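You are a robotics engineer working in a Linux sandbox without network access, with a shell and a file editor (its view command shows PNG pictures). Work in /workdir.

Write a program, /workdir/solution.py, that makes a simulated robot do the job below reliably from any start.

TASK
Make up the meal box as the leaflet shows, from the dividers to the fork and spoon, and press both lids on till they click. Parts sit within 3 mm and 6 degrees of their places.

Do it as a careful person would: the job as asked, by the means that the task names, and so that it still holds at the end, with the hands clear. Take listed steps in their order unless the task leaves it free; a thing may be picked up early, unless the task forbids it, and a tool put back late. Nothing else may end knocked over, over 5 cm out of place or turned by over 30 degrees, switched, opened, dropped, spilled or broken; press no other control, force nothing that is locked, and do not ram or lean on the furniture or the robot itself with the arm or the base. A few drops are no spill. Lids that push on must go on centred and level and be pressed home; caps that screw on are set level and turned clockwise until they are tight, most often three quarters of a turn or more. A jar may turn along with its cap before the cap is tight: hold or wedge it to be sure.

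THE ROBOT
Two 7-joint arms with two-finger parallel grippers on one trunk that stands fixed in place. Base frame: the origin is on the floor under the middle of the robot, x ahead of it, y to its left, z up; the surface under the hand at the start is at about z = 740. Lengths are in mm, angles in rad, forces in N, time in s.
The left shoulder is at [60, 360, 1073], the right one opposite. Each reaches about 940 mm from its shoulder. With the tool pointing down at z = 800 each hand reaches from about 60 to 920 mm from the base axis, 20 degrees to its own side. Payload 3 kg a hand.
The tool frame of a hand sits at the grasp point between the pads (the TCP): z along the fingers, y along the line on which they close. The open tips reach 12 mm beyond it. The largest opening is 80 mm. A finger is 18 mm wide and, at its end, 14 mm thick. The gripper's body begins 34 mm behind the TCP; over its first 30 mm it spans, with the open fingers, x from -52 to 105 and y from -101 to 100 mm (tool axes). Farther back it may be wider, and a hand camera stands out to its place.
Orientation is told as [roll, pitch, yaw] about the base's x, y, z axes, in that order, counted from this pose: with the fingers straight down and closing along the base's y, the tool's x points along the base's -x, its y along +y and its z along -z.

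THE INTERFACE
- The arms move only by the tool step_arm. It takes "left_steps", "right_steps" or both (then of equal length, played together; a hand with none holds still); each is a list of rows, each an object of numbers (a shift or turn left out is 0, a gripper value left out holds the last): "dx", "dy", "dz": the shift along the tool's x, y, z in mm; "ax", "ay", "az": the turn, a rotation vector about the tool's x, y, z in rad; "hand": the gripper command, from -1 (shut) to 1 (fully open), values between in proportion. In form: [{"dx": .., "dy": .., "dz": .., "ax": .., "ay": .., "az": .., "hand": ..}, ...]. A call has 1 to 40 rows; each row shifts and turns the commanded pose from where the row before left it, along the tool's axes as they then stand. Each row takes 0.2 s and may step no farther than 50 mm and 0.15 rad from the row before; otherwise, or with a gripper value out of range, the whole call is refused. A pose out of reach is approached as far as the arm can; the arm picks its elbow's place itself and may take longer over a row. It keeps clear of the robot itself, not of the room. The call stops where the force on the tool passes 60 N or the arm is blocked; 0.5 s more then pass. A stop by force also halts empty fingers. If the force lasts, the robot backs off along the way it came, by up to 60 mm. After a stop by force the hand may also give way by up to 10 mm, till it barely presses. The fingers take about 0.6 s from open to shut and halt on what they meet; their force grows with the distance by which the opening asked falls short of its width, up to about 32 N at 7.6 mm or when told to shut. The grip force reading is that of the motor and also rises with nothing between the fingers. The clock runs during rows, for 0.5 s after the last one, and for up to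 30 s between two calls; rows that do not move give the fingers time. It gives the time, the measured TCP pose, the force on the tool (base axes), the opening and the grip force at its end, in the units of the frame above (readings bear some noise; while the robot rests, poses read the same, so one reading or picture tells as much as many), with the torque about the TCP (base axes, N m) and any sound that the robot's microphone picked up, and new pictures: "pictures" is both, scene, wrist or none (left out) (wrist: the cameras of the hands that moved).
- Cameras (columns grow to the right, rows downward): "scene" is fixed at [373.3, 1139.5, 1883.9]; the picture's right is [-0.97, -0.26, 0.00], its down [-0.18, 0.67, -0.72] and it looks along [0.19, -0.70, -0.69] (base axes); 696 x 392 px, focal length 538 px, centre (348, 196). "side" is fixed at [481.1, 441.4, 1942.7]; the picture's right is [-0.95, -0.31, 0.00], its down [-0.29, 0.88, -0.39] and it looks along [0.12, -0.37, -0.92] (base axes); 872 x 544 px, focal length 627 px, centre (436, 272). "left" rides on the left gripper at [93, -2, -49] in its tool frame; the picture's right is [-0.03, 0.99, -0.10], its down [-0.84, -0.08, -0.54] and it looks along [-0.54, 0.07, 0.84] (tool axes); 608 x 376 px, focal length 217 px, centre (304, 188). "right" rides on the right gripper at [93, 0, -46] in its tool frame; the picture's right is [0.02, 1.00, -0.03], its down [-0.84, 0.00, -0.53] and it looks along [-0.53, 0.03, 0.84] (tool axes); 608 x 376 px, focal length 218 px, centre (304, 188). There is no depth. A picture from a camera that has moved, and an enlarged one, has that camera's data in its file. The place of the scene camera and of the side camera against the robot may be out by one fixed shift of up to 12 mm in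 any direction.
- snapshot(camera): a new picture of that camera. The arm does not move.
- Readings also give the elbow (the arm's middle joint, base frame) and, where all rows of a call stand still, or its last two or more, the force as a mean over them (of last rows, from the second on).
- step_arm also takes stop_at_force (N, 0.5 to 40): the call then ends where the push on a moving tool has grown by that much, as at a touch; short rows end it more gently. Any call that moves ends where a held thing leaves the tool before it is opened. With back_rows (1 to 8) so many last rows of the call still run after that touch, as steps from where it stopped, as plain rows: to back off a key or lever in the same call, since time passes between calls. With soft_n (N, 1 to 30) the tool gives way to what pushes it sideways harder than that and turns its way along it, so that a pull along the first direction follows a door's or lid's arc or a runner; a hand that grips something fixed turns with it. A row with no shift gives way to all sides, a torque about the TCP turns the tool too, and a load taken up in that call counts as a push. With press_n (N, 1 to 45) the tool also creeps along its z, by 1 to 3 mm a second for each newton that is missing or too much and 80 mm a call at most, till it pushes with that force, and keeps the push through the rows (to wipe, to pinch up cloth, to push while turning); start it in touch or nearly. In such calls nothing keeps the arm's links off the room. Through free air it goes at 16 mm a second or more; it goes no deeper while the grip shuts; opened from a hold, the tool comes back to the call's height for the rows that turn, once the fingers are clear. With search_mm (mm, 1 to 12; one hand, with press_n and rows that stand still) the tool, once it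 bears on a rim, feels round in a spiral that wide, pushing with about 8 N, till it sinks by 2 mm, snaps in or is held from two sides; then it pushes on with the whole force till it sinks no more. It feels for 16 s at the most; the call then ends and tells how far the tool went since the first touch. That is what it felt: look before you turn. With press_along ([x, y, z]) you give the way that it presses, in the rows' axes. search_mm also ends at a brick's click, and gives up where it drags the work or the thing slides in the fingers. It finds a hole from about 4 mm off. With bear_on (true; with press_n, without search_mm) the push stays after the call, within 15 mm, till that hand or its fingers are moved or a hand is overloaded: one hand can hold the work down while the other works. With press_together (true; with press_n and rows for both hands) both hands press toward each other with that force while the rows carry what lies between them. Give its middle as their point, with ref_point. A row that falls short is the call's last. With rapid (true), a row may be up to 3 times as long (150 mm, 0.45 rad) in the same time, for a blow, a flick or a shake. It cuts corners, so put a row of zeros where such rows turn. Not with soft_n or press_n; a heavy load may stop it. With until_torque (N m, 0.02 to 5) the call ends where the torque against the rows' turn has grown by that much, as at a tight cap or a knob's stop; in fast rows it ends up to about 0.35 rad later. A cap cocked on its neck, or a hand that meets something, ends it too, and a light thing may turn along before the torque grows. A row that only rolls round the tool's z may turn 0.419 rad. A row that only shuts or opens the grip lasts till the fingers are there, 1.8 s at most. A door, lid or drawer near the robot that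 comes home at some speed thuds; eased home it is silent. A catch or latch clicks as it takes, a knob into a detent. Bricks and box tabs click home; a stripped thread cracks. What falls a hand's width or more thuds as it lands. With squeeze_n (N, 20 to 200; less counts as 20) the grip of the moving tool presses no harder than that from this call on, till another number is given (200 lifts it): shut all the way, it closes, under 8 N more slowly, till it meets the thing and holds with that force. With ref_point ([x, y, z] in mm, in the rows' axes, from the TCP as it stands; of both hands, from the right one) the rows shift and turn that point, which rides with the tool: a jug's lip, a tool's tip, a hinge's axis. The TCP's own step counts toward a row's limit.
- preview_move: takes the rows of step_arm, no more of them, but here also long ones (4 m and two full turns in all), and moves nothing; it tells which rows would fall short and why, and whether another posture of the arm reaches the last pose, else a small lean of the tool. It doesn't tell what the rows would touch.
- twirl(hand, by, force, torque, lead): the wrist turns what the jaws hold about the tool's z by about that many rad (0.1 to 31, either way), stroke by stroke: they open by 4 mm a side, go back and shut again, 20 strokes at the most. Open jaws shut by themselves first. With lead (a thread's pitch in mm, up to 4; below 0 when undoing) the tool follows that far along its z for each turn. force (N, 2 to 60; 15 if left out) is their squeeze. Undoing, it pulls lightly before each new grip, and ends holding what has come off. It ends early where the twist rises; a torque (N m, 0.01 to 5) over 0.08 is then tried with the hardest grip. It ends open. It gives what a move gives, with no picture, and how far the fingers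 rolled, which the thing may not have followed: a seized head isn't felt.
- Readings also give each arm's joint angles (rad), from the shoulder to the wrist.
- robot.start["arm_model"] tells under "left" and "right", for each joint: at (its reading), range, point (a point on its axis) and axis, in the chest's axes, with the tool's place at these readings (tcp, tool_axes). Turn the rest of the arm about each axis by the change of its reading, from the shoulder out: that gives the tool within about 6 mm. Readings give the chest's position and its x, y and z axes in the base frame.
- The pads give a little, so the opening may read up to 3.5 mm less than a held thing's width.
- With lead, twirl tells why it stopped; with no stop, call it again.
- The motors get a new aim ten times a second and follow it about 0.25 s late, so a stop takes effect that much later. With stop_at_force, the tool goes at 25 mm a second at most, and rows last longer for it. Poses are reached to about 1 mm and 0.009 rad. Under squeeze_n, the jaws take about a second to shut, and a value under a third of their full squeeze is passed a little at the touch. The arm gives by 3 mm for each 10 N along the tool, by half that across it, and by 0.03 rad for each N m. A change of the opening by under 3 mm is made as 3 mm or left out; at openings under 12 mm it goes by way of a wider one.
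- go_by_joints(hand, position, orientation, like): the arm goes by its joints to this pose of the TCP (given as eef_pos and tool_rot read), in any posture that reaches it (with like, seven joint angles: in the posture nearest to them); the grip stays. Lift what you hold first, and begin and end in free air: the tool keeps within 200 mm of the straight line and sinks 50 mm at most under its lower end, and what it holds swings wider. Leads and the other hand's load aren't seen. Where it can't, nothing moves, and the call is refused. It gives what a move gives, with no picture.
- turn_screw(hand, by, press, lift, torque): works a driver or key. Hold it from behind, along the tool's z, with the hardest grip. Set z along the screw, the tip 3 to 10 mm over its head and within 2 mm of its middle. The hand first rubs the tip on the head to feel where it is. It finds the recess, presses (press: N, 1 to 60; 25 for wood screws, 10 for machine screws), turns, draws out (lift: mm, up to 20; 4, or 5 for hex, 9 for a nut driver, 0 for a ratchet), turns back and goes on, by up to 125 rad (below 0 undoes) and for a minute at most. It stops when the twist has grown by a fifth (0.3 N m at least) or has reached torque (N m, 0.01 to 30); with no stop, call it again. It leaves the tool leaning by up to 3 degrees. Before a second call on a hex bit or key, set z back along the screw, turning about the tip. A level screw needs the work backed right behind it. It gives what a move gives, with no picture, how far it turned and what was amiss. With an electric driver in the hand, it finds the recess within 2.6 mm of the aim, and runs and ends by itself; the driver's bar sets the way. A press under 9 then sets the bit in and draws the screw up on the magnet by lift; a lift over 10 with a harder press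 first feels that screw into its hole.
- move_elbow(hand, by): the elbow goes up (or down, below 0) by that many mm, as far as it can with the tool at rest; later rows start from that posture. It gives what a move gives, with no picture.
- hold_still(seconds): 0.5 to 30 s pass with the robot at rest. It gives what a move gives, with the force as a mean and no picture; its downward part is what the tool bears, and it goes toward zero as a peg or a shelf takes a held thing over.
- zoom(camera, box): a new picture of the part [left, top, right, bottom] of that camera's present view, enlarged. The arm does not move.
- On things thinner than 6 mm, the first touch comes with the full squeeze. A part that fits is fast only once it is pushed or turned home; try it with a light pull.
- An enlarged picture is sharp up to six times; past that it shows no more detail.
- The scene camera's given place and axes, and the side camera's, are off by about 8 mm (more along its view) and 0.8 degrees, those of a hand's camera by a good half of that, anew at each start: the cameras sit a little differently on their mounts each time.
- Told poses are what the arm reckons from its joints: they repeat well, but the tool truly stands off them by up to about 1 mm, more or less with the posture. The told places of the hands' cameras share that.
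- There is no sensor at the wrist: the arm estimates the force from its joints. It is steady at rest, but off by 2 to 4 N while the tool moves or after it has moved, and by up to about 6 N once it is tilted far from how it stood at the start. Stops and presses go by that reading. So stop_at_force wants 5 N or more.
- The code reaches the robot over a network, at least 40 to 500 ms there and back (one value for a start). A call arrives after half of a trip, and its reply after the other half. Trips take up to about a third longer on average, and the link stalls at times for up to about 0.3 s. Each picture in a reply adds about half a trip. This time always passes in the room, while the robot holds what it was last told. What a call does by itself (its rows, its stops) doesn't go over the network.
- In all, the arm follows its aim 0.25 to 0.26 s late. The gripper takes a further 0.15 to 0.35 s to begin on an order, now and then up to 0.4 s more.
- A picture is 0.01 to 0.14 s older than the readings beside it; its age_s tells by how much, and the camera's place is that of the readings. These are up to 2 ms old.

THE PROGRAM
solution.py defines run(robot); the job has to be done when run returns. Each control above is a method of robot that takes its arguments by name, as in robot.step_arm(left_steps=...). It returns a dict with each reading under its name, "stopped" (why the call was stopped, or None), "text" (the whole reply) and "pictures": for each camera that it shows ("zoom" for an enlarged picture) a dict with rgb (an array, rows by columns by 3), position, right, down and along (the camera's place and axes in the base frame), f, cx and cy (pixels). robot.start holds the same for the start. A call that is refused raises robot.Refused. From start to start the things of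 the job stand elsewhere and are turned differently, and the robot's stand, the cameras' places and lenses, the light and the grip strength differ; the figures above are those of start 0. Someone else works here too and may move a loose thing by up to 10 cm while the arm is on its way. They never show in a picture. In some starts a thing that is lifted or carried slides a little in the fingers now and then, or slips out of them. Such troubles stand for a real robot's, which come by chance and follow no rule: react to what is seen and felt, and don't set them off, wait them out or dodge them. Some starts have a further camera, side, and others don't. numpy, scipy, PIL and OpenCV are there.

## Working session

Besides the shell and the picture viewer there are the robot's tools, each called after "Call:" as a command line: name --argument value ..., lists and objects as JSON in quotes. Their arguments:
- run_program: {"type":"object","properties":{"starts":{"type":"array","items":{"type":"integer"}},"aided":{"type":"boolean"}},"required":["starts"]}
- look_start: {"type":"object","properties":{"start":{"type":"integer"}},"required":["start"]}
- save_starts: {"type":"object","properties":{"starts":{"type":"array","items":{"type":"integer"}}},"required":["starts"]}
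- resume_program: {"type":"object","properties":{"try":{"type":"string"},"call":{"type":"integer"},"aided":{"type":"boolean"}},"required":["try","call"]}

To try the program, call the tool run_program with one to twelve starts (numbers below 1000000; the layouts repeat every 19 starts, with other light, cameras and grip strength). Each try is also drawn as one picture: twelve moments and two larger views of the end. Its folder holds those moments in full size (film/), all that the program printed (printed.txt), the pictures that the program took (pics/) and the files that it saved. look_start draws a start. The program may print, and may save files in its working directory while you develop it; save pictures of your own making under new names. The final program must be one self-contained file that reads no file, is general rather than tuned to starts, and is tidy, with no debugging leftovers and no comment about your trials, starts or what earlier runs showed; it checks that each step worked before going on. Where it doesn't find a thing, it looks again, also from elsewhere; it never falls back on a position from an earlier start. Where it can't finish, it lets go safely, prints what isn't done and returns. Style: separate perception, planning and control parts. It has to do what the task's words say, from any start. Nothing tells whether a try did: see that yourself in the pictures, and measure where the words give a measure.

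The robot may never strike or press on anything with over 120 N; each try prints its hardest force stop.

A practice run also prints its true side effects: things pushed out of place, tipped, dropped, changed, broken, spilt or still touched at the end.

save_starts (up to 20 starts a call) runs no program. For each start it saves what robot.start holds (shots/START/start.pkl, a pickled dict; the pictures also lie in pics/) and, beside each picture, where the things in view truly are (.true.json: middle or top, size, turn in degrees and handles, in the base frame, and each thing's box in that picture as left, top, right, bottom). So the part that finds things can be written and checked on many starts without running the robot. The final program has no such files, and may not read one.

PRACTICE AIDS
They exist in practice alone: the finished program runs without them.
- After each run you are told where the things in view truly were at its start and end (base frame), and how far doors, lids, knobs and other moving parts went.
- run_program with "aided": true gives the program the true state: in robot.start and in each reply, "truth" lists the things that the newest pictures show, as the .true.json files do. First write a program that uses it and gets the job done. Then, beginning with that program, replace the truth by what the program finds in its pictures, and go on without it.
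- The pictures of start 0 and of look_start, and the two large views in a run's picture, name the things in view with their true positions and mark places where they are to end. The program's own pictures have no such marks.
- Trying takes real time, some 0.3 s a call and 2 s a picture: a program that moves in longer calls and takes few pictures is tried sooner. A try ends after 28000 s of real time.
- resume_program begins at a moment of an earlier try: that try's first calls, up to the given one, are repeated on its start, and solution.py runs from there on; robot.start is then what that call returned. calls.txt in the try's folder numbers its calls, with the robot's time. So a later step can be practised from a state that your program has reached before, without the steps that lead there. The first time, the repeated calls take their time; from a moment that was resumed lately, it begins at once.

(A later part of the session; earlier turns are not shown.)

```bash
cd /workdir && cat src/30_planning.py
```

```text
# ======================================================================================
# Planning: reach, clearance, grips, routes and viewpoints
# ======================================================================================

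@dataclass(eq=False)
class Reach:
    """What an arm can reach, from where its shoulder is; side is 1 for the left arm and -1 for the right."""
    shoulder: np.ndarray
    side: int

    def slack(self, poses):
        """The reserve of stretch (mm) or of wrist roll (a like measure) at these tool poses; below 0: none."""
        local = np.einsum("...ji,...j->...i", poses[..., :3, :3], self.shoulder - poses[..., :3, 3]) + WRIST * Z
        x, y, z = np.moveaxis(local, -1, 0)
        stretch = 714 - np.hypot(np.hypot(x, y) - 88, z)
        return np.minimum(stretch, 100 * (2.7 - np.abs(wrap(np.arctan2(y, x) + self.side * np.pi / 4))))

    def split(self, pose):
        """A tool pose as place, yaw (unwrapped within the wrist's range) and lean in the yawed frame."""
        lean = swing(-Z, pose[:3, 2])
        middle = bearing(pose[:3, 3] - self.shoulder) - self.side * np.pi / 4
        yaw = middle + wrap(bearing((turn(-lean) @ pose @ TOOL_DOWN)[:3, 0]) - middle)
        return np.r_[pose[:3, 3], yaw, apply(turn(-Z * yaw), lean)]

    def line(self, start, goal, stride=45.0):
        """Tool poses in even steps from start (left out) to goal."""
        a, b = self.split(start), self.split(goal)
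        count = int(np.ceil(max(norm((b - a)[:3]) / stride, norm((b - a)[3:]) / 0.13, 1)))
        return [tool_pose(*(a + (b - a) * t)[:6]) for t in np.arange(1, count + 1) / count]


def tool_pose(x, y, z, yaw=0.0, roll=0.0, pitch=0.0):
    return shift(x, y, z) @ turn(Z * yaw) @ turn((roll, pitch, 0)) @ TOOL_DOWN


@functools.lru_cache(maxsize=64)
def hand_skin(gap):
    return np.vstack([thing.skin for thing in hand_things(None, gap)])


def fingertips(tool, gap):
    return apply(tool, grid([0], (-(gap + FINGER_Y) / 2, (gap + FINGER_Y) / 2), [TIP]))


def clearance(world, points, apart_from=(), limit=10.0, ground_weight=1.0):
    """How near the points (base frame) come to the table and to the things on it, up to a limit."""
    least = min(limit, ground_weight * (points[:, 2] - world.ground(points)).min())
    low = points[points[:, 2] < world.table + 95 + limit]
    for thing in world.things:
        if not thing.holder and thing not in apart_from:
            local = apply(inv(thing.frame()), points if thing.kind is LEAFLET else low)
            least = min(least, thing.scale * thing.kind.body.distance(local, limit))
    return least


# ---- Grips ---------------------------------------------------------------------------

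@dataclass(eq=False)
class Grip:
    tool: np.ndarray            # the tool's pose in the thing's frame as the fingers close
    settled: np.ndarray         # the same once the thing has come to lie flat against the pads
    width: float
    cost: float
    gap: float = 0.0            # how far the fingers stay apart, if they are not to squeeze

    @property
    def roll(self):
        return tilt(inv(self.tool) @ self.settled)


def from_above(poses):
    return poses[..., 2, 2] < -0.55


def pinches(scale, spots, yaws, pitches, rolls=(0.0,), flip=0.0):
    """Grips from above at spots (x, y, height of the fingertips, width, cost), for all these turns of the tool.

    A tool that leans along its closing line tips the thing as it shuts, so it is set to tip it about its foot.
    With flip, all this applies to the thing as it lies after that turn about its x.
    """
    found = []
    for (x, y, tips, width, cost), yaw, pitch, roll in itertools.product(spots, yaws, pitches, rolls):
        height = scale * tips + TIP * np.cos(pitch) + 7 * abs(np.sin(pitch)) + 14 * abs(np.sin(roll))
        foot = turn(-X * flip) @ shift(scale * x, scale * y, 4.5) @ turn(Z * yaw)
        tool = tool_pose(0, 0, height - 4.5, pitch=pitch)
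        found.append(Grip(foot @ turn(X * roll) @ tool, foot @ tool, scale * width,
                          cost + 8 * abs(pitch) + 20 * abs(roll) + 100 * roll ** 2))
    return found


def rib_grips(scale):
    """Grips on a pair of the long divider's ribs: these let the tool lean across it while a board's slot holds it."""
    found = []
    for x, side, way, lean in itertools.product((RIB_X, -RIB_X), (1, -1), (1, -1), np.arange(2, 8) / 10):
        y = side * (1.4 + (4.3 + 4.5 * np.cos(lean) + 8.2 * np.sin(lean)) / scale)
        found += pinches(scale, [(x, y, 10, 10, 4)], [way * np.pi / 2], [side * way * lean])
    return found


def cradles(scale, yaws):
    """Holds that spare the thin pot: the fingers stop just short of its narrow foot, and it wedges as they rise."""
    found = pinches(scale, [(0, 0, 1.5, 2 * POT_R, 0)], yaws, both_ways(0.12))
    return [replace(grip, gap=grip.width + 0.2 - 2 * POT_TAPER * (scale * POT_Z - grip.tool[2, 3] + PAD_TOP))
            for grip in found]


def both_ways(*values):
    return [0.0] + [sign * value for value in values for sign in (1, -1)]


@functools.lru_cache(maxsize=None)
def grips(kind, scale):
    """All the ways to hold a kind, cheapest first."""
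    along, across, round_about = (0, np.pi), (np.pi / 2, -np.pi / 2), np.arange(24) * np.pi / 12
    if kind in (LONG, SHORT):
        spots = [(x, 0, tips, 2.8, abs(x) / 20 + extra) for tips, extra in ((12, 0), (15.5, 3))
                 for x in (both_ways(10, 50, 68) if kind is LONG else both_ways(14, 28))]
        found = pinches(scale, spots, along, both_ways(0.15, 0.3, 0.45, 0.6), both_ways(0.07, 0.14, 0.22, 0.3, 0.4))
        for side in (1, -1):
            spots = [(x, -side * DIVIDER_Z / 2, -3.5 if kind is LONG else -2, DIVIDER_Z, abs(x) / 20)
                     for x in (both_ways(12, 50, 70) if kind is LONG else both_ways(25, 38))]
            found += pinches(scale, spots, along, both_ways(0.15, 0.3, 0.45), flip=side * np.pi / 2)
            ribs = [(x, -side * DIVIDER_Z / 2, 1, 10, 4) for x in (RIB_X, -RIB_X) if kind is LONG]
            found += pinches(scale, ribs, across, both_ways(*np.arange(1, 9) / 10), flip=side * np.pi / 2)
    elif kind in (RICE, STEW):
        spots = [(0, y, 30.5, 2 * TUB_X, abs(y) / 3) for y in both_ways(10, 20)]
        found = pinches(scale, spots, across, both_ways(0.12, 0.25))
    elif kind is POT:
        found = pinches(scale, [(0, 0, 16, 2 * POT_R, 20), (0, 0, 22, 2 * POT_R, 22)], round_about, both_ways(0.12, 0.25))
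        found += cradles(scale, round_about)
    elif kind is CAP:
        found = pinches(scale, [(0, 0, 3, 2 * CAP_R, 0), (0, 0, 5.5, 2 * CAP_R, 3)], round_about, both_ways(0.12, 0.25))
    elif kind in (FORK, SPOON):
        spots = [(x, 0, middle - 5.5 + less, width, cost + 1.5 * less) for less in (0, 2)
                 for x, middle, width, cost in ((6, 9.8, 7.5, 0), (-4, 9.7, 8.4, 1), (-14, 8.7, 9.4, 2),
                                                (-30, 6.7, 11.3, 6), (-46, 5.5, 12.6, 8))]
        found = pinches(scale, spots, along, both_ways(0.15, 0.3, 0.45), both_ways(0.15))
        spots = [(x, 0, -middle - 4.5, width, cost) for x, middle, width, cost in
                 ((-58, 3.3, 13.3, 0), (-46, 4.6, 12.6, 1), (-30, 6.7, 11.3, 3), (10, 9.6, 7.5, 3))]
        found += pinches(scale, spots, along, both_ways(0.15, 0.3, 0.45), flip=np.pi)
    elif kind is LID:
        spots = [(x, 0, 39, 2 * HANDLE_Y, abs(x) / 2.5) for x in both_ways(8, 16)]
        found = pinches(scale, spots, along, both_ways(*np.arange(1, 9) / 10), both_ways(0.08, 0.16))
    else:
        sides = [(x, side * (BOX_Y - WALL / 2), 8, WALL, abs(x) / 20) for side in (1, -1) for x in both_ways(55)]
        ends = [(side * (BOX_X - WALL / 2), y, 8, WALL, abs(y) / 20) for side in (1, -1) for y in (8, 45, -45)]
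        found = pinches(scale, sides, along, both_ways(0.2, 0.4)) + pinches(scale, ends, across, both_ways(0.2, 0.4))
    return sorted(found, key=lambda grip: grip.cost)


HOPELESS = 60.0     # the cost from which on a pose is of no use


def release_gap(width):
    """How far to open from a hold; from a narrow one the fingers would swing wider on their way to a smaller gap."""
    return max(16.5, width + 4.5)


def backed_off(pose, distance):
    return pose @ shift(z=-distance)


def likenesses(kind):
    """The turns after which a kind looks the same."""
    count = kind.folds or 24
    return [turn(Z * 2 * np.pi * k / count) for k in range(count)]


def strain(slack):
    """A cost that grows as an arm's reserve runs out."""
    return np.where(slack < 0, np.inf, 0.15 * np.maximum(20 - slack, 0))


def crowding(room):
    return 0.7 * max(6 - room, 0) + 3 * max(1.5 - room, 0)


def work_slack(reach, poses):
    """The arm's least reserve at work poses and on the way up from them."""
    return np.minimum.reduce([reach.slack(p) for p in (poses, raised(poses, 50), backed_off(poses, 35))])


@dataclass(eq=False)
class Pick:
    hand: str
    grip: Grip
    pose: np.ndarray
    opening: float
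    cost: float


def picks(world, reaches, thing, spread=8.0):
    """The best ways to take hold of a thing where it lies, for each hand."""
    found = []
    choice = grips(thing.kind, thing.scale)
    if thing.kind is LONG and world.ground(thing.skin).min() > world.table:
        choice = choice + rib_grips(thing.scale)
    poses = thing.pose @ np.array([grip.tool for grip in choice])
    for hand, reach in reaches.items():
        costs = np.array([grip.cost for grip in choice]) + strain(work_slack(reach, poses))
        costs[~from_above(poses)] = np.inf
        best = HOPELESS
        for index in np.argsort(costs, kind="stable")[:600]:
            if costs[index] > best + spread:
                break
            grip, pose = choice[index], poses[index]
            options = []
            for play, extra in ((12, 0), (6, 2)):
                opening = round(min(80, grip.width + play + 40 * grip.roll))
                room = min(clearance(world, apply(raised(backed_off(pose, back), 0.5), hand_skin(opening)), [thing],
                                     ground_weight=3) for back in (0, 15))
                options.append((costs[index] + extra + crowding(room), room, opening))
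                if room > 2:
                    break
            cost, room, opening = min(options)
            cost += sum(12 for tip in fingertips(pose, opening) for snag in world.snags
                        if norm((tip - snag)[:2]) < 20 and tip[2] < snag[2])
            if room > -1.5:
                found.append(Pick(hand, grip, pose, opening, cost))
                best = min(best, cost)
    return found


def placing(world, reach, thing, hold, width, goal):
    """The cheapest way to set a thing, with the tool at hold in its frame, down at goal: cost and the thing's pose."""
    options = [(np.inf, goal)]
    for like in likenesses(thing.kind):
        pose = goal @ like @ hold
        cost = float(strain(work_slack(reach, pose)))
        if cost < min(cost for cost, _ in options) + 1 and from_above(pose):
            cost += crowding(clearance(world, apply(pose, hand_skin(round(width))), [thing]))
            options.append((cost + 0.2 * abs(reach.split(pose)[3]), goal @ like))
    return min(options, key=lambda option: option[0])


def hands_apart(change, gap, opening):
    """How near the hands come as one moves in to this change from the other's tool, and the other draws back."""
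    poses = change, backed_off(change, 25), shift(z=25) @ change
    skin = np.vstack([apply(pose, hand_skin(round(opening))[::2]) for pose in poses])
    return min(part.kind.body.distance(apply(inv(part.pose), skin), 15) for part in hand_things(None, gap))


def plan_meeting(world, giver, taker, change):
    """Cost and pose for the giving tool, high between the arms, with the taking tool at this change from it."""
    wrist_to_wrist = apply(change, -WRIST * Z) + WRIST * Z
    facing = turn(swing(wrist_to_wrist / norm(wrist_to_wrist), taker.side * Y))
    place = at_height(shift(*((giver.shoulder + taker.shoulder) / 2 + 450 * X)), world.table + 270)
    poses = np.array([place @ turn(Y * angle) @ facing for angle in np.arange(24) * np.pi / 12])
    costs = sum(strain(reach.slack(tools) - 90) + 4 * (1 - tools[:, :3, 2] @ (0.3, 0, -0.95)) + 0.5 * (1 + tools[:, 0, 0])
                for reach, tools in ((giver, poses), (taker, poses @ change)))
    return costs.min(), poses[costs.argmin()]


def plan_hand_over(world, giver, taker, thing, hold, width, goal):
    """How to pass a thing, held with the tool at hold in its frame, on its way to goal: cost, new grip, giver's pose."""
    best = HOPELESS, None, None
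    for grip in grips(thing.kind, thing.scale):
        if grip.roll > 0.01 or not from_above(grip.tool) or grip.cost > best[0]:
            continue
        change = inv(hold) @ grip.tool
        room = hands_apart(change, width + 12, min(80, grip.width + 16))
        if room > 6:
            cost, pose = plan_meeting(world, giver, taker, change)
            cost += grip.cost + 15 - room
            if cost < best[0]:
                passing_back = np.inf if from_above(hold) else HOPELESS / 2
                cost += min(placing(world, taker, thing, grip.tool, grip.width, goal)[0], passing_back)
                best = min(best, (cost, grip, pose), key=lambda option: option[0])
    return best


def plan_transfer(world, reaches, thing, goal):
    """The best pick from which the thing can be set down at goal, by the same hand if possible; or None."""
    options = sorted(picks(world, reaches, thing), key=lambda pick: pick.cost)
    best, best_cost, known = None, 1.5 * HOPELESS, {}
    for pick in options:
        if pick.cost > best_cost:
            break
        hold = pick.grip.settled
        key = pick.hand, tuple(hold[2].round(2) if not thing.kind.folds else hold.round(2).ravel())
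        if key not in known:
            known[key] = placing(world, reaches[pick.hand], thing, hold, pick.grip.width, goal)[0]
        cost = pick.cost + known[key] + 0.2 * abs(reaches[pick.hand].split(pick.pose)[3])
        if cost < best_cost and known[key] < HOPELESS:
            best, best_cost = pick, cost
    if best or thing.kind not in (LONG, SHORT, FORK, SPOON):
        return best
    for pick in options[:16]:
        giver, taker = sorted(reaches.values(), key=lambda reach: reach is not reaches[pick.hand])
        cost, grip, _ = plan_hand_over(world, giver, taker, thing, pick.grip.settled, pick.grip.width, goal)
        if grip and pick.cost + cost < best_cost:
            best, best_cost = pick, pick.cost + cost
    return best


def plan_station(world, reaches, seats, turning=True):
    """Where the box should stand so that each part (a key of seats) can be brought to its seat in it."""
    box = world.box
    free = world.top & (1 - world.boards)
    for thing in world.things:
        if thing is not box and not world.in_box(thing):
            corners = np.c_[world.cells(apply(thing.frame(), thing.kind.body.corners))[::-1]]
            cv2.fillConvexPoly(free, cv2.convexHull(corners.astype(np.int32)), 0)
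    space = world.GRAIN * cv2.distanceTransform(free, cv2.DIST_L2, 5)
    rim = world.scale * np.vstack([border(BOX_X, BOX_Y, 0, 9), oblong(BOX_X, BOX_Y, 6, 0)])
    moves = grid(np.arange(-260, 61, 10), np.arange(-160, 161, 10), [0])
    stations, costs = [box.pose[None]], [[0.0]]
    for angle in np.arange(-18, 18) * np.pi / 18 if turning else [0.0]:
        pose = box.pose @ turn(Z * angle)
        room = space[world.cells(apply(pose, rim) + moves[:, None])].min(1)
        fits = room > 8
        stations.append(np.array([shift(*move) @ pose for move in moves[fits]]).reshape(-1, 4, 4))
        costs.append(2 + 0.3 * abs(angle) + 0.004 * norm(moves[fits], axis=1) + 0.25 * np.maximum(30 - room[fits], 0))
    stations, costs = np.concatenate(stations), np.concatenate(costs)

    def effort(thing, seat):
        least = np.full(len(stations), 100.0)
        options = sorted(picks(world, reaches, thing), key=lambda pick: pick.cost)
        firsts = {pick.hand: pick for pick in reversed(options)}.values()
        plain = [grip for grip in grips(thing.kind, thing.scale) if from_above(grip.tool)][:24]
        likes = likenesses(thing.kind) if thing.kind.folds else [np.eye(4)]
        if not thing.kind.folds:
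            options = [replace(pick, grip=grip) for pick in firsts for grip in plain if abs(grip.tool[0, 0]) > 0.99]
        elif options and not from_above(options[0].grip.tool):
            options = [replace(pick, hand=hand, grip=grip)
                       for grip in plain for pick in firsts for hand in reaches if hand != pick.hand]
        for pick, like in itertools.product(options[:40], likes):
            slack = work_slack(reaches[pick.hand], stations @ (seat @ like @ pick.grip.settled))
            least = np.minimum(least, pick.cost + strain(slack - 4))
        return least

    costs[1:] += effort(box, np.eye(4))[1:]
    for thing, seat in seats.items():
        costs += effort(thing, seat)
    return stations[costs.argmin()]


# ---- Routes and viewpoints -----------------------------------------------------------

SAG = 16.0      # how far a load may slide down in the fingers unnoticed


def plan_route(world, reach, start, goal, gap, load=None):
    """Tool poses from start to goal that keep hand and load clear of the things, as low and direct as may be."""
    skin = hand_skin(round(gap))[::3]
    if load:
        skin = np.vstack([skin, load.skin, load.skin - SAG * start[2, :3]])
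    wanted = min([10.0] + [clearance(world, apply(pose, skin)) - 0.5 for pose in (start, goal)])
    reserve = min(0.0, reach.slack(start), reach.slack(goal)) - 1
    a, b = reach.split(start), reach.split(goal)
    inward = (a + b) / 2
    inward[:2] += 0.2 * (reach.shoulder - inward[:3])[:2]
    best, best_room = None, -np.inf
    for rise in (0, 20, 50, 100):
        for vias in ([], [np.r_[a[:3], b[3:]]], [np.r_[b[:3], a[3:]]], [np.r_[inward[:3], a[3:]], np.r_[inward[:3], b[3:]]]):
            stops = [start] + [at_height(tool_pose(*v[:6]), max(a[2], b[2]) + rise) for v in [a] + vias + [b]] + [goal]
            for legs in ([start, goal], stops) if not rise and not vias else [stops]:
                poses = [p for here, there in zip(legs, legs[1:]) for p in reach.line(here, there, 15)]
                room = min(0.0, reach.slack(np.array(poses)).min() - reserve) * 10
                room += min(clearance(world, apply(pose, skin)) for pose in poses)
                if room >= wanted:
                    return legs[1:]
                if room > best_room:
                    best, best_room = legs[1:], room
    return best


def sight_share(world, eye, thing):
    """The share of a lying thing's upper half that nothing hides from the eye."""
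    points = thing.skin[thing.skin[:, 2] >= thing.middle[2]][::7]
    hidden = np.zeros(len(points), bool)
    for other in world.things:
        if other is not thing and not other.holder and norm(other.middle - thing.middle) < other.radius + thing.radius + 50:
            to_other = inv(other.frame())
            hidden |= (other.kind.opaque or other.kind.body).hides(apply(to_other, eye), apply(to_other, points), -1.0)
    return 1 - hidden.mean()


def plan_viewpoints(world, reach, mount, thing, yaw):
    """Two tool poses, near this yaw, from which the hand's camera sees a thing (and the box it is in) from two sides."""
    subject = world.box if world.in_box(thing) else thing
    height = max(165.0, 1.7 * subject.radius)
    options = []
    for change, ahead, aside, lean in itertools.product(both_ways(0.7, 1.4, 2.1, 2.8), (0.4, 0.7),
                                                        both_ways(0.3, 0.6, 0.9), (0, 0.3)):
        heading = turn(Z * (yaw + change))
        eye = subject.middle + height * apply(heading, (-ahead, aside, 1))
        outward = (eye - reach.shoulder) * (1, 1, 0)
        pose = turn(lean * np.cross(outward, Z) / norm(outward)) @ heading @ TOOL_DOWN
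        pose = shift(*(eye - (pose @ mount.pose)[:3, 3])) @ pose
        x, y, z = apply(inv(pose @ mount.pose), subject.middle)
        if reach.slack(pose) > 0 and abs(x) < 0.8 * z and -0.5 * z < y < 0.15 * z:
            if clearance(world, apply(pose, hand_skin(80)[::9]), limit=25) > 20:
                cost = 0.5 * abs(reach.split(pose)[3] - yaw) + ahead + 0.3 * abs(aside) + 2 * lean
                sight = apply(inv(thing.pose), eye)
                options.append((cost + 5 * (1 - sight_share(world, eye, thing)), pose, np.arctan2(sight[1], sight[2]), eye))

    def merit(pair):
        (cost_a, _, side_a, eye_a), (cost_b, _, side_b, eye_b) = pair
        spread = norm(eye_a - eye_b) / height
        if thing.kind in (LONG, SHORT, FORK, SPOON, LID):
            spread = abs(wrap(side_a - side_b))
        return 6 * min(spread, 1.0) - cost_a - cost_b

    options = sorted(options, key=lambda option: option[0])[:70]
    return [option[1] for option in max(itertools.combinations(options, 2), key=merit, default=())]


def plan_watch(world, reach, mount, worker, tool, target):
    """A pose from which the idle hand's camera sees, from the side, what the working hand holds; or None."""
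    arm_line = np.linspace(tool[:3, 3] - WRIST * tool[:3, 2], worker.shoulder, 12)[:, :2]
    busy = apply(tool, hand_skin(80)[::25])
    best, best_cost = None, np.inf
    for heading, distance in itertools.product(np.arange(24) * np.pi / 12, (340, 400)):
        sight = apply(turn(Z * heading), X)
        pose = aimed_pose(mount, target, distance, heading, 0.6)
        own = apply(pose, hand_skin(80)[::25])
        own_line = np.linspace(pose[:3, 3] - WRIST * pose[:3, 2], reach.shoulder, 12)[:, :2]
        apart = min(cdist(own[:, :2], busy[:, :2]).min() - 60, cdist(np.vstack([own[:, :2], own_line]), arm_line).min() - 190)
        cost = distance / 300 + 3 * abs(abs(sight @ tool[:3, 0]) - 0.65)
        if cost < best_cost and apart > 0 and reach.slack(pose) > 5 and norm(own_line[0] - own_line[-1]) > 280:
            if clearance(world, own, limit=30) > 25:
                best, best_cost = pose, cost
    return best


def aimed_pose(mount, target, distance, heading, steepness):
    """The tool pose that has the camera look at a target from this distance and direction."""
    sight = apply(turn(Z * heading) @ turn(Y * steepness), X)
    pose = tool_pose(0, 0, 0, heading, pitch=steepness - 1.1)
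    return shift(*(target - distance * sight - (pose @ mount.pose)[:3, 3])) @ pose


def plan_round(world, reach, mount, target, sights, lowest):
    """Tool poses that look at a target from several distances and headings, each as steeply as the arm can."""
    poses = []
    for distance, heading in sights:
        for share, steepness in itertools.product((1, 0.7, 0.4, 0.1), (1.25, 1.1, 0.95, 0.8)):
            pose = aimed_pose(mount, target, distance, bearing(target - reach.shoulder) + share * heading, steepness)
            if (reach.slack(pose) > 0 and pose[2, 3] > world.table + lowest
                    and clearance(world, apply(pose, hand_skin(80)), limit=30) > 25):
                poses.append(pose)
                break
    return poses


def plan_calibration(world, reach, mount):
    return plan_round(world, reach, mount, world.box.middle, ((250, -reach.side), (320, 0), (250, reach.side)), 120)


def plan_overlook(world, reach, mount, point):
    target = np.r_[point[:2], world.table + 20]
    return plan_round(world, reach, mount, target, ((260, -1.8 * reach.side), (260, 0), (260, 1.4 * reach.side)), 120)


def with_finger_room(world, thing, width, goal):
    """Where to let go of a held part: beside and over its goal, just enough for the fingers to open freely."""
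    skin = apply(inv(thing.pose), hand_skin(round(release_gap(width) + 2)))
    if thing.kind is POT:
        return raised(goal, max(0, thing.scale * (RING_Z - FLOOR) + 1.5 - skin[:, 2].min()))
    if thing.kind not in (FORK, SPOON):
        return goal

    def cost(offset):
        _, y, z = offset
        return abs(y) / 4 + z / 2 - 10 * clearance(world, apply(goal @ shift(*offset), skin), limit=0.8)

    return goal @ shift(*min(grid([0], both_ways(*np.arange(0.5, 9.1, 0.5)), np.arange(2.5, 8)), key=cost))


def plan_poke(world, reach, thing, point, yaws, now, change=np.eye(4)):
    """Cost and tool pose, turned little from now, for setting the shut fingertips on a point and making a change there."""
    best_cost, best = np.inf, None
    for yaw, pitch in itertools.product(yaws, both_ways(0.15, 0.3, 0.45)):
        pose = backed_off(tool_pose(*point, yaw, pitch=pitch), TIP)
        cost = strain(work_slack(reach, pose)) + 10 * abs(pitch) + 0.3 * abs(reach.split(pose)[3] - reach.split(now)[3])
        if cost < best_cost:
            skin = apply(raised(pose, -3), hand_skin(0))
            cost += crowding(clearance(world, np.vstack([skin, apply(change, skin)]), [thing]))
            if cost < best_cost:
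                best_cost, best = cost, pose
    return best_cost, best
```

```bash
cd /workdir && cat src/50_job.py
```

```text
# ======================================================================================
# The job
# ======================================================================================

@dataclass(frozen=True)
class Step:
    """A step of the leaflet: a part and its seat in the box (nominal size; the ring is on the side of +y)."""
    kind: Kind
    place: tuple
    yaw: float = 0.0
    entry: float = 28.0         # how far above its seat the part may first touch anything
    squeeze: float = 200.0
    catch: float = 0.0          # how far above its seat a lid stands before it clicks
    margins: tuple = (2.5, 2.5)     # how far it may be seen off its seat, along and across; more where walls guide it


STEPS = (Step(LONG, (0, -17, FLOOR), margins=(5, 2.5)),
         Step(SHORT, (-29.5, 35.75, FLOOR), np.pi / 2, margins=(5, 2.5)),
         Step(SHORT, (29.5, 35.75, FLOOR), np.pi / 2, margins=(5, 2.5)),
         Step(RICE, (-63, 36, FLOOR), squeeze=20),
         Step(STEW, (63, 36, FLOOR), squeeze=20),
         Step(POT, (0, RING_Y, FLOOR), entry=8, squeeze=20),
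         Step(CAP, (0, RING_Y, 32.4), entry=8, squeeze=20, catch=1.2, margins=(4, 4)),
         Step(FORK, (0, -35, FLOOR), entry=22, margins=(1.7, 1.5)),
         Step(SPOON, (0, -68, FLOOR), margins=(1.7, 1.5)),
         Step(LID, (0, 0, 23.3), entry=9, catch=1.7, margins=(4, 4)))

# Where the left hand looks the table over from (x, y, height over the table, yaw, pitch); the right mirrors it.
OUTLOOKS = ((570, 520, 290, -0.35, 0.25), (590, 170, 290, 0.0, 0.25), (760, 190, 290, 0.0, -0.2),
            (770, 450, 280, -1.2, 0.0), (790, 380, 280, -2.7, 0.0))
ROUGH_TABLE_Z = 740.0
ROUNDS = 16
LIFT = SAG + 12
# Where, round its measured seat, a part is tried after it has failed to go in.
RETRY_OFFSETS = ((0, 0), (0, 0), (1.3, 0), (-1.3, 0), (0, 1.3), (0, -1.3), (1.5, 1.5), (-1.5, -1.5), (1.5, -1.5), (-1.5, 1.5))


class Unfinished(Exception):
    """The job cannot go on."""


class Job:
    def __init__(self, robot):
        self.driver = Driver(robot)
        self.arms = self.driver.arms
        self.reaches = {name: arm.reach for name, arm in self.arms.items()}
        self.world = World(ROUGH_TABLE_Z)
        self.steps = {}
        self.touches = collections.Counter()    # how often each part has been pressed or slid since it was set down
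        self.caught = set()
        self.sources = {}
        self.misses = self.mishaps = 0
        self.working = self.arms["left"]

    # ---- Getting about -----------------------------------------------------------------

    def travel(self, arm, goal, gap=None, still=0):
        route = plan_route(self.world, arm.reach, arm.aim, goal, max(arm.gap, gap or 0), arm.load)
        self.driver.move({arm: route}, 25 if arm.load else 45, gap, still)

    def rest(self, arm):
        if not np.allclose(arm.aim, arm.rest):
            self.travel(arm, arm.rest)
            self.driver.untwist(arm)

    def turn_of(self, hand):
        """The arm that is to work next, with the other one out of its way."""
        self.working = self.arms[hand]
        self.rest(self.driver.other(self.working))
        return self.working

    def free_arm_for(self, thing):
        """Gives the turn to the empty hand that is best placed for a thing."""
        def distance(arm):
            return norm(arm.reach.shoulder - thing.middle) - 120 * (arm is self.working and self.world.in_box(thing))

        return self.turn_of(min((arm for arm in self.arms.values() if not arm.load), key=distance).name)

    def best_arm(self, plan, purpose):
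        """Gives the turn to the arm for which plan finds the cheapest pose; returns both."""
        plans = {arm: plan(arm) for arm in self.arms.values()}
        arm = min(plans, key=lambda arm: plans[arm][0] - (arm is self.working))
        if plans[arm][1] is None:
            raise Mishap(f"there is no way to {purpose}")
        return self.turn_of(arm.name), plans[arm][1]

    # ---- Looking -----------------------------------------------------------------------

    def look_out(self, outlook, offset=(0, 0, 0)):
        x, y, height, yaw, pitch = outlook
        poses = {arm: shift(*offset) @ tool_pose(x, 30 + y * arm.reach.side, ROUGH_TABLE_Z + height, yaw * arm.reach.side,
                                                 pitch=pitch) for arm in self.arms.values() if not arm.load}
        self.driver.move({arm: [at_height(arm.aim, pose[2, 3]), pose] for arm, pose in poses.items()}, gap=80, still=2)
        return [self.driver.look(arm) for arm in poses]

    def look_round(self, offset=(0, 0, 0)):
        return [view for outlook in OUTLOOKS for view in self.look_out(outlook, offset)]

    def look_at_fingers(self):
        views = []
        for gap in (80, 20):
            self.driver.play({arm: [] for arm in self.arms.values()}, gap, still=6)
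            pads = grid([0], (-gap / 2, gap / 2), [3])
            views += [self.driver.look(arm, apply(arm.tool, pads), 20) for arm in self.arms.values()]
        return views

    def look_closely(self, thing):
        arm = self.free_arm_for(thing)
        poses = plan_viewpoints(self.world, arm.reach, arm.mount, thing, arm.reach.split(arm.aim)[3] + self.mishaps % 3 * 0.6)
        views = []
        for pose in sorted(poses, key=lambda pose: norm(difference(arm.aim, pose)[:3])):
            self.travel(arm, pose, gap=80, still=2)
            views.append(self.driver.look(arm, (self.world.box if self.world.in_box(thing) else thing).skin))
        return views

    def survey(self):
        """Calibrates the cameras and finds the box, the parts and the lie of the table."""
        world = self.world = World(ROUGH_TABLE_Z)
        self.steps, mounts = {}, [arm.mount for arm in self.arms.values()]
        views = self.look_out(OUTLOOKS[0])
        close_views = self.look_at_fingers()
        for mount in mounts:
            align_on_fingers(mount, [view for view in close_views if view.mount is mount])
        views += [view for outlook in OUTLOOKS[1:] for view in self.look_out(outlook)]
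        feet = (ROUGH_TABLE_Z - 20, ROUGH_TABLE_Z + 20)
        if not world.find_box(views, feet):
            views += self.look_round((-40, 0, 40))
            if not world.find_box(views, feet):
                raise Unfinished("the box is nowhere to be seen")
        world.calibrate(views + close_views, mounts)
        world.find_leaflet(views)
        world.map_ground(views)
        for hand in self.arms:
            arm = self.turn_of(hand)
            for pose in plan_calibration(world, arm.reach, arm.mount):
                self.travel(arm, pose, still=2)
                close_views.append(self.driver.look(arm, world.box.skin))
        world.calibrate(views + close_views, mounts)
        for step in STEPS:
            thing = world.identify(step.kind, views)
            if not thing:
                views = self.look_round((-40, 0, -30))
                thing = world.identify(step.kind, views)
            if not thing:
                raise Unfinished(f"the {step.kind.name} is nowhere to be seen")
            world.things.append(thing)
            self.steps[thing] = step
        world.map_ground(views)
        return True

    def search(self, thing):
        """Finds a thing that is not where it was: first near that place, then all over the table."""
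        world, (x, y, _) = self.world, thing.middle
        arm = self.free_arm_for(thing)
        views = []
        for pose in plan_overlook(world, arm.reach, arm.mount, thing.middle):
            self.travel(arm, pose, gap=80, still=2)
            views.append(self.driver.look(arm))
        found = world.refind(thing, views, ((x - 180, x + 180), (y - 180, y + 180)))
        if not found:
            self.rest(arm)
            found = world.refind(thing, self.look_round(), world.WINDOW)
        thing.lost = False
        if not found:
            raise Mishap(f"the {thing.kind.name} is nowhere to be seen")

    def measure(self, thing):
        """Takes a thing's exact pose from close by, and returns the views."""
        views = self.look_closely(thing)
        for subject in [self.world.box] * bool(self.world.in_box(thing)) + [thing]:
            if not self.world.measure(subject, views):
                subject.lost = True
                raise Mishap(f"the {subject.kind.name} is not where it was")
        return views

    def check_unmoved(self, arm, target):
        """Makes sure that the target and the things round it lie where they were seen."""
        moved = self.world.missing(self.driver.look(arm), target)
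        for thing in moved:
            thing.lost = True
        if moved:
            raise Mishap(f"the {moved[0].kind.name} is not where it was")

    def sight_load(self, arm, base):
        """Measures how the load lies in the fingers, with the idle hand's help; returns the pose of its base."""
        world, thing, watcher = self.world, arm.load, self.driver.other(arm)
        skin = apply(arm.tool, thing.skin)
        if np.allclose(watcher.aim, watcher.rest):
            pose = plan_watch(world, watcher.reach, watcher.mount, arm.reach, arm.tool, skin.mean(0))
            if pose is not None:
                self.travel(watcher, pose, gap=80, still=2)
        views = [self.driver.look(watcher, np.vstack([skin, world.box.skin])), self.driver.look(watcher, skin),
                 self.driver.look(arm), self.driver.look(arm, skin[norm(thing.skin, axis=1) < 70])]
        if not world.track_box(views):
            world.box.lost = True
            raise Mishap("the box is not where it was")
        if not world.measure_load(thing, views):
            self.give_up_load(arm)
        return world.match_up(thing, base, views)

    # ---- Taking and putting ------------------------------------------------------------

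    def seat(self, thing):
        """A part's pose in the box once it is in its place."""
        step = self.steps[thing]
        return shift(*np.multiply(step.place, self.world.scale)) @ turn(Z * step.yaw)

    def take(self, thing, goal):
        """Grips a thing so that it can be set down at goal, and lifts it; returns the arm that holds it."""
        pick = plan_transfer(self.world, self.reaches, thing, goal)
        if not pick:
            raise Mishap(f"there is no way to take the {thing.kind.name}")
        arm = self.turn_of(pick.hand)
        self.travel(arm, backed_off(pick.pose, 45), pick.opening)
        self.driver.settle(arm, backed_off(pick.pose, 30))
        self.check_unmoved(arm, thing)
        if self.driver.feel(arm, pick.pose) > 3:
            self.world.snags += list(fingertips(arm.tool, arm.gap))
            raise Mishap(f"the fingers met something on the way to the {thing.kind.name}")
        self.close_on(arm, thing, pick.grip)
        arm.hold(thing, shift(*difference(arm.tool, pick.pose)[:3] * (1, 0, 1)) @ inv(pick.grip.settled), pick.grip.width)
        self.sources[thing] = pick
        self.driver.move({arm: [raised(arm.aim, LIFT)]}, 7)
        return arm

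    def close_on(self, arm, thing, grip):
        opening = arm.gap
        widest = grip.gap + 0.45 if grip.gap else grip.width + 3 + 30 * grip.roll
        for _ in range(4 if grip.gap else 1):
            self.driver.set_gap(arm, grip.gap, Step.squeeze if grip.gap else self.steps.get(thing, Step).squeeze)
            if max(1.0, grip.width - 9) < arm.gap < widest:
                return
            self.driver.set_gap(arm, opening)
        raise Mishap(f"the fingers did not close on the {thing.kind.name}")

    def let_go(self, arm):
        arm.unload()
        self.driver.set_gap(arm, release_gap(arm.gap))
        self.driver.move({arm: [backed_off(arm.aim, 35)]}, 12)

    def put_back(self, arm):
        """Sets the load down where it was taken from, or else under the arm's rest."""
        pick = self.sources[self.turn_of(arm.name).load]
        self.travel(arm, raised(pick.pose, LIFT) if pick.hand == arm.name else arm.rest)
        self.set_down(arm)

    def give_up_load(self, arm):
        """Puts back a load that the cameras do not show, and has it searched for."""
        thing = arm.load
        self.put_back(arm)
        thing.lost = True
        raise Mishap(f"the {thing.kind.name} could not be made out in the fingers")

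    def hand_over(self, giver, goal):
        """Passes the load to the other hand, which takes it so that it can be set down at goal."""
        world, thing, taker = self.world, giver.load, self.driver.other(giver)
        for _ in range(3):
            held = thing.pose
            _, grip, pose = plan_hand_over(world, giver.reach, taker.reach, thing, inv(held), giver.held_gap, goal)
            if not grip:
                raise Mishap(f"there is no way to pass the {thing.kind.name} to the other hand")
            self.travel(giver, pose)
            self.travel(taker, backed_off(pose @ held @ grip.tool, 80), grip.width + 16, still=3)
            skin = apply(giver.tool, thing.skin)
            if not world.measure_load(thing, [self.driver.look(arm, skin) for arm in (giver, taker)]):
                self.give_up_load(giver)
            if hands_apart(thing.pose @ grip.tool, giver.held_gap + 12, taker.gap) > 3:
                break
            self.rest(taker)
        else:
            raise Mishap(f"the {thing.kind.name} keeps sliding in the fingers")
        pose = giver.tool @ thing.pose @ grip.tool
        try:
            self.driver.settle(taker, backed_off(pose, 25))
            if self.driver.feel(taker, pose) > 3:
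                raise Mishap(f"the fingers met something on the way to the {thing.kind.name}")
            self.close_on(taker, thing, grip)
            taker.hold(thing, shift(*difference(taker.tool, pose)[:3] * (1, 0, 1)) @ inv(grip.tool), grip.width)
            giver.load = None
        finally:
            empty = giver if taker.load else taker
            self.driver.set_gap(empty, empty.gap + 12)
            self.driver.move({empty: [backed_off(empty.aim, 80)]}, 15)

    def put(self, arm):
        """Sets the load down in its seat."""
        world, thing = self.world, arm.load
        step = self.steps[thing]
        base = next(t for t in self.steps if t.kind is POT) if thing.kind is CAP else world.box
        goal = world.box.pose @ self.seat(thing)
        if base is not world.box:
            goal = shift(*(apply(base.frame(), Z * POT_Z) - goal[:3, 3]) * (1, 1, 0)) @ goal
        _, goal = placing(world, arm.reach, thing, inv(thing.pose), arm.held_gap, goal)
        on_base = inv(base.pose) @ goal
        highest = max(t.skin[:, 2].max() for t in world.things if t is world.box or world.in_box(t))
        hover, entry = highest + LIFT - 3 - goal[2, 3], step.entry * world.scale + 2
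        self.travel(arm, raised(goal, hover) @ inv(thing.pose), still=2)
        for _ in range(4):
            held = thing.pose
            goal = self.sight_load(arm, base) @ on_base @ shift(*RETRY_OFFSETS[self.misses % len(RETRY_OFFSETS)])
            seated = with_finger_room(world, thing, arm.gap, goal) @ inv(thing.pose)
            self.driver.move({arm: [raised(seated, hover)]}, 15, still=2)
            if norm(difference(held, thing.pose) * (1, 1, 1, 50, 50, 50)) > 8:
                continue
            heights = (entry + 6, entry, 3, -1) if entry > 15 else (entry + 6, entry, -1)
            if self.lower(arm, seated, heights) < step.catch + 2.8 or self.clicked(thing):
                self.let_go(arm)
                self.misses = 0
                return
            self.misses += 1
            self.driver.move({arm: [at_height(arm.aim, seated[2, 3] + hover)]}, 8, still=2)
        raise Mishap(f"the {thing.kind.name} does not go into its seat")

    def clicked(self, thing):
        """Whether a lid has been heard to click since it was last taken."""
        if self.steps[thing].catch and self.driver.clicks:
            self.caught.add(thing)
        self.driver.clicks = 0
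        return thing in self.caught

    def bring(self, thing):
        """Brings a part to its seat, by way of the other hand if the one that has it cannot set it down there."""
        goal = self.world.box.pose @ self.seat(thing)
        if not thing.holder:
            self.take(thing, goal)
            self.touches[thing] = self.driver.clicks = 0
            self.caught.discard(thing)
        for _ in range(3):
            arm = self.turn_of(thing.holder)
            if placing(self.world, arm.reach, thing, inv(thing.pose), arm.held_gap, goal)[0] < HOPELESS:
                self.put(arm)
                return
            self.hand_over(arm, goal)
        raise Mishap(f"neither hand can set the {thing.kind.name} down")

    def lower(self, arm, pose, heights):
        """Lowers the tool to a pose by way of these heights over it, till it bears; returns the height reached."""
        for height in heights:
            if self.driver.feel(arm, raised(pose, height), 5 if height == heights[0] else 1.8) > 1.5:
                break
        return arm.tool[2, 3] - pose[2, 3]

    def poise(self, thing, point, yaws, change=np.eye(4)):
        """Brings shut fingers over a point of a thing; returns the arm and the pose in which they would touch it."""
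        point = apply(thing.frame(), point)
        arm, pose = self.best_arm(lambda arm: plan_poke(self.world, arm.reach, thing, point, yaws, arm.aim, change),
                                  f"touch the {thing.kind.name}")
        self.travel(arm, raised(pose, 40), gap=0)
        self.driver.settle(arm, raised(pose, 30))
        self.touches[thing] += 1
        return arm, pose

    def press_on(self, thing, forces):
        """Presses a part down in its middle, harder each time, till it clicks."""
        arm, pose = self.poise(thing, Z * thing.kind.body.high[2], np.arange(24) * np.pi / 12)
        for force in forces:
            self.driver.settle(arm, raised(pose, 10))
            self.driver.feel(arm, raised(pose, -6), 1.5)
            self.driver.press(arm, force)
            if self.clicked(thing):
                break

    def slide(self, thing):
        """Slides a fork or spoon into its seat, with the fingertips bearing lightly on the flat end of its handle."""
        change = at_height(self.world.box.pose @ self.seat(thing), thing.pose[2, 3]) @ inv(levelled(thing.pose))
        handle_end = thing.kind.body.low[0] + 10, 0, 4.5
        arm, pose = self.poise(thing, handle_end, bearing(thing.pose[:3, 1]) + np.array([0, np.pi]), change)
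        if self.lower(arm, pose, (8, -4)) > 7:
            raise Mishap(f"the fingers met something over the {thing.kind.name}")
        self.driver.wipe(arm, change)
        thing.pose = change @ thing.pose

    # ---- The steps ---------------------------------------------------------------------

    def misfit(self, thing):
        """How far a part is off its seat: shift and turn in the seat's axes."""
        pose = inv(self.world.box.pose @ self.seat(thing)) @ thing.pose
        turns = [rotvec(pose @ like) for like in likenesses(thing.kind)] if thing.kind.folds else [swing(Z, pose[:3, 2])]
        middle = apply(inv(thing.pose), thing.middle)
        return apply(pose, middle) - middle, min(turns, key=norm)

    def station_box(self):
        """Brings the empty box to where the arms can fill it, unless it stands there; returns True once it does."""
        world, box = self.world, self.world.box
        if box.holder:
            self.set_down(self.arms[box.holder])
        self.measure(box)
        goal = plan_station(world, self.reaches, {thing: self.seat(thing) for thing in self.steps})
        if not np.allclose(goal, box.pose):
            arm = self.take(box, goal)
            self.travel(arm, raised(goal, LIFT) @ inv(box.pose), still=3)
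            self.set_down(arm)
            self.measure(box)
        return True

    def set_down(self, arm):
        """Lowers the load onto whatever is under it, and lets go."""
        thing = arm.load
        self.driver.feel(arm, raised(arm.tool, self.world.table - 0.5 - apply(arm.tool, thing.skin)[:, 2].min()))
        self.let_go(arm)
        if thing is self.world.box:
            thing.pose = at_height(levelled(thing.pose), self.world.table)

    def in_place(self, thing):
        """Whether a part is seen well within its margins, or just within them after several corrections."""
        (x, y, z), turned = self.misfit(thing)
        along, across = self.steps[thing].margins
        return np.hypot(x / along, y / across) < (1 if self.touches[thing] < 3 else 1.4) and z < 2.2 and norm(turned) < 0.085

    def work_on(self, thing):
        """Looks how a part lies and does the next thing that is due; returns True once it sits as it should."""
        if thing.holder:
            self.bring(thing)
        self.measure(thing)
        catch, touches = self.steps[thing].catch, self.touches[thing]
        (x, y, z), turned = self.misfit(thing)
        fast = touches > 0 if self.clicked(thing) else touches > 1 and z < catch / 2
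        if self.in_place(thing) and (fast or not catch):
            return True
        if catch and np.hypot(x, y) < 4 and z < catch + 3 and touches < 2:
            self.press_on(thing, (25, 45, 55))
        elif thing.kind in (LONG, SHORT, POT) and np.hypot(x, y) < 2.5 and z < 5 and not touches:
            self.press_on(thing, [15])
        elif thing.kind in (FORK, SPOON) and abs(x) < 20 and abs(y) < 18 and z < 4 and norm(turned) < 0.4 and touches < 6:
            self.slide(thing)
        else:
            self.bring(thing)
        return False

    def check_cutlery(self):
        """Puts fork and spoon right, as work on the one may shift the other; returns True if both sat as they should."""
        return all([self.work_on(thing) for thing in self.steps if thing.kind in (FORK, SPOON)])

    def get_clear(self):
        """Brings both hands into free air; what has slipped out of them is taken to have fallen straight down."""
        for thing in self.world.things:
            if thing.lost:
                thing.pose = at_height(thing.pose, min(thing.pose[2, 3], self.world.table + 35))
        for arm in self.arms.values():
            lowest = apply(arm.tool, arm.load.skin if arm.load else hand_skin(0))[:, 2].min()
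            if lowest < self.world.table + 60:
                self.driver.move({arm: [raised(arm.aim, self.world.table + 65 - lowest)]}, 10)

    def persist(self, action, *args):
        """Repeats an action till it reports success, mending mishaps in between."""
        shaken = False
        for _ in range(ROUNDS):
            try:
                if shaken:
                    self.get_clear()
                for thing in self.world.things:
                    if thing.lost:
                        self.search(thing)
                shaken = False
                if action(*args):
                    return
            except Mishap as mishap:
                print(f"Trying again: {mishap}.")
                self.mishaps += 1
                shaken = True
        raise Unfinished("repeated attempts did not succeed")

    def make_up(self):
        self.persist(self.survey)
        self.persist(self.station_box)
        for thing in self.steps:
            if thing.kind is LID:
                self.persist(self.check_cutlery)
            self.persist(self.work_on, thing)
            self.world.seated.append(thing)

    def wind_up(self):
        """Puts back whatever is still held and takes both hands clear."""
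        self.get_clear()
        for arm in self.arms.values():
            if arm.load:
                self.put_back(arm)
        self.rest(self.turn_of(self.working.name))


def run(robot):
    job = Job(robot)
    try:
        job.make_up()
    except Unfinished as reason:
        print(f"Not done: {', '.join(step.kind.name for step in STEPS[len(job.world.seated):])}; {reason}.")
    for _ in range(3):
        try:
            job.wind_up()
            return
        except Mishap as mishap:
            print(f"While taking the hands clear, {mishap}.")
```

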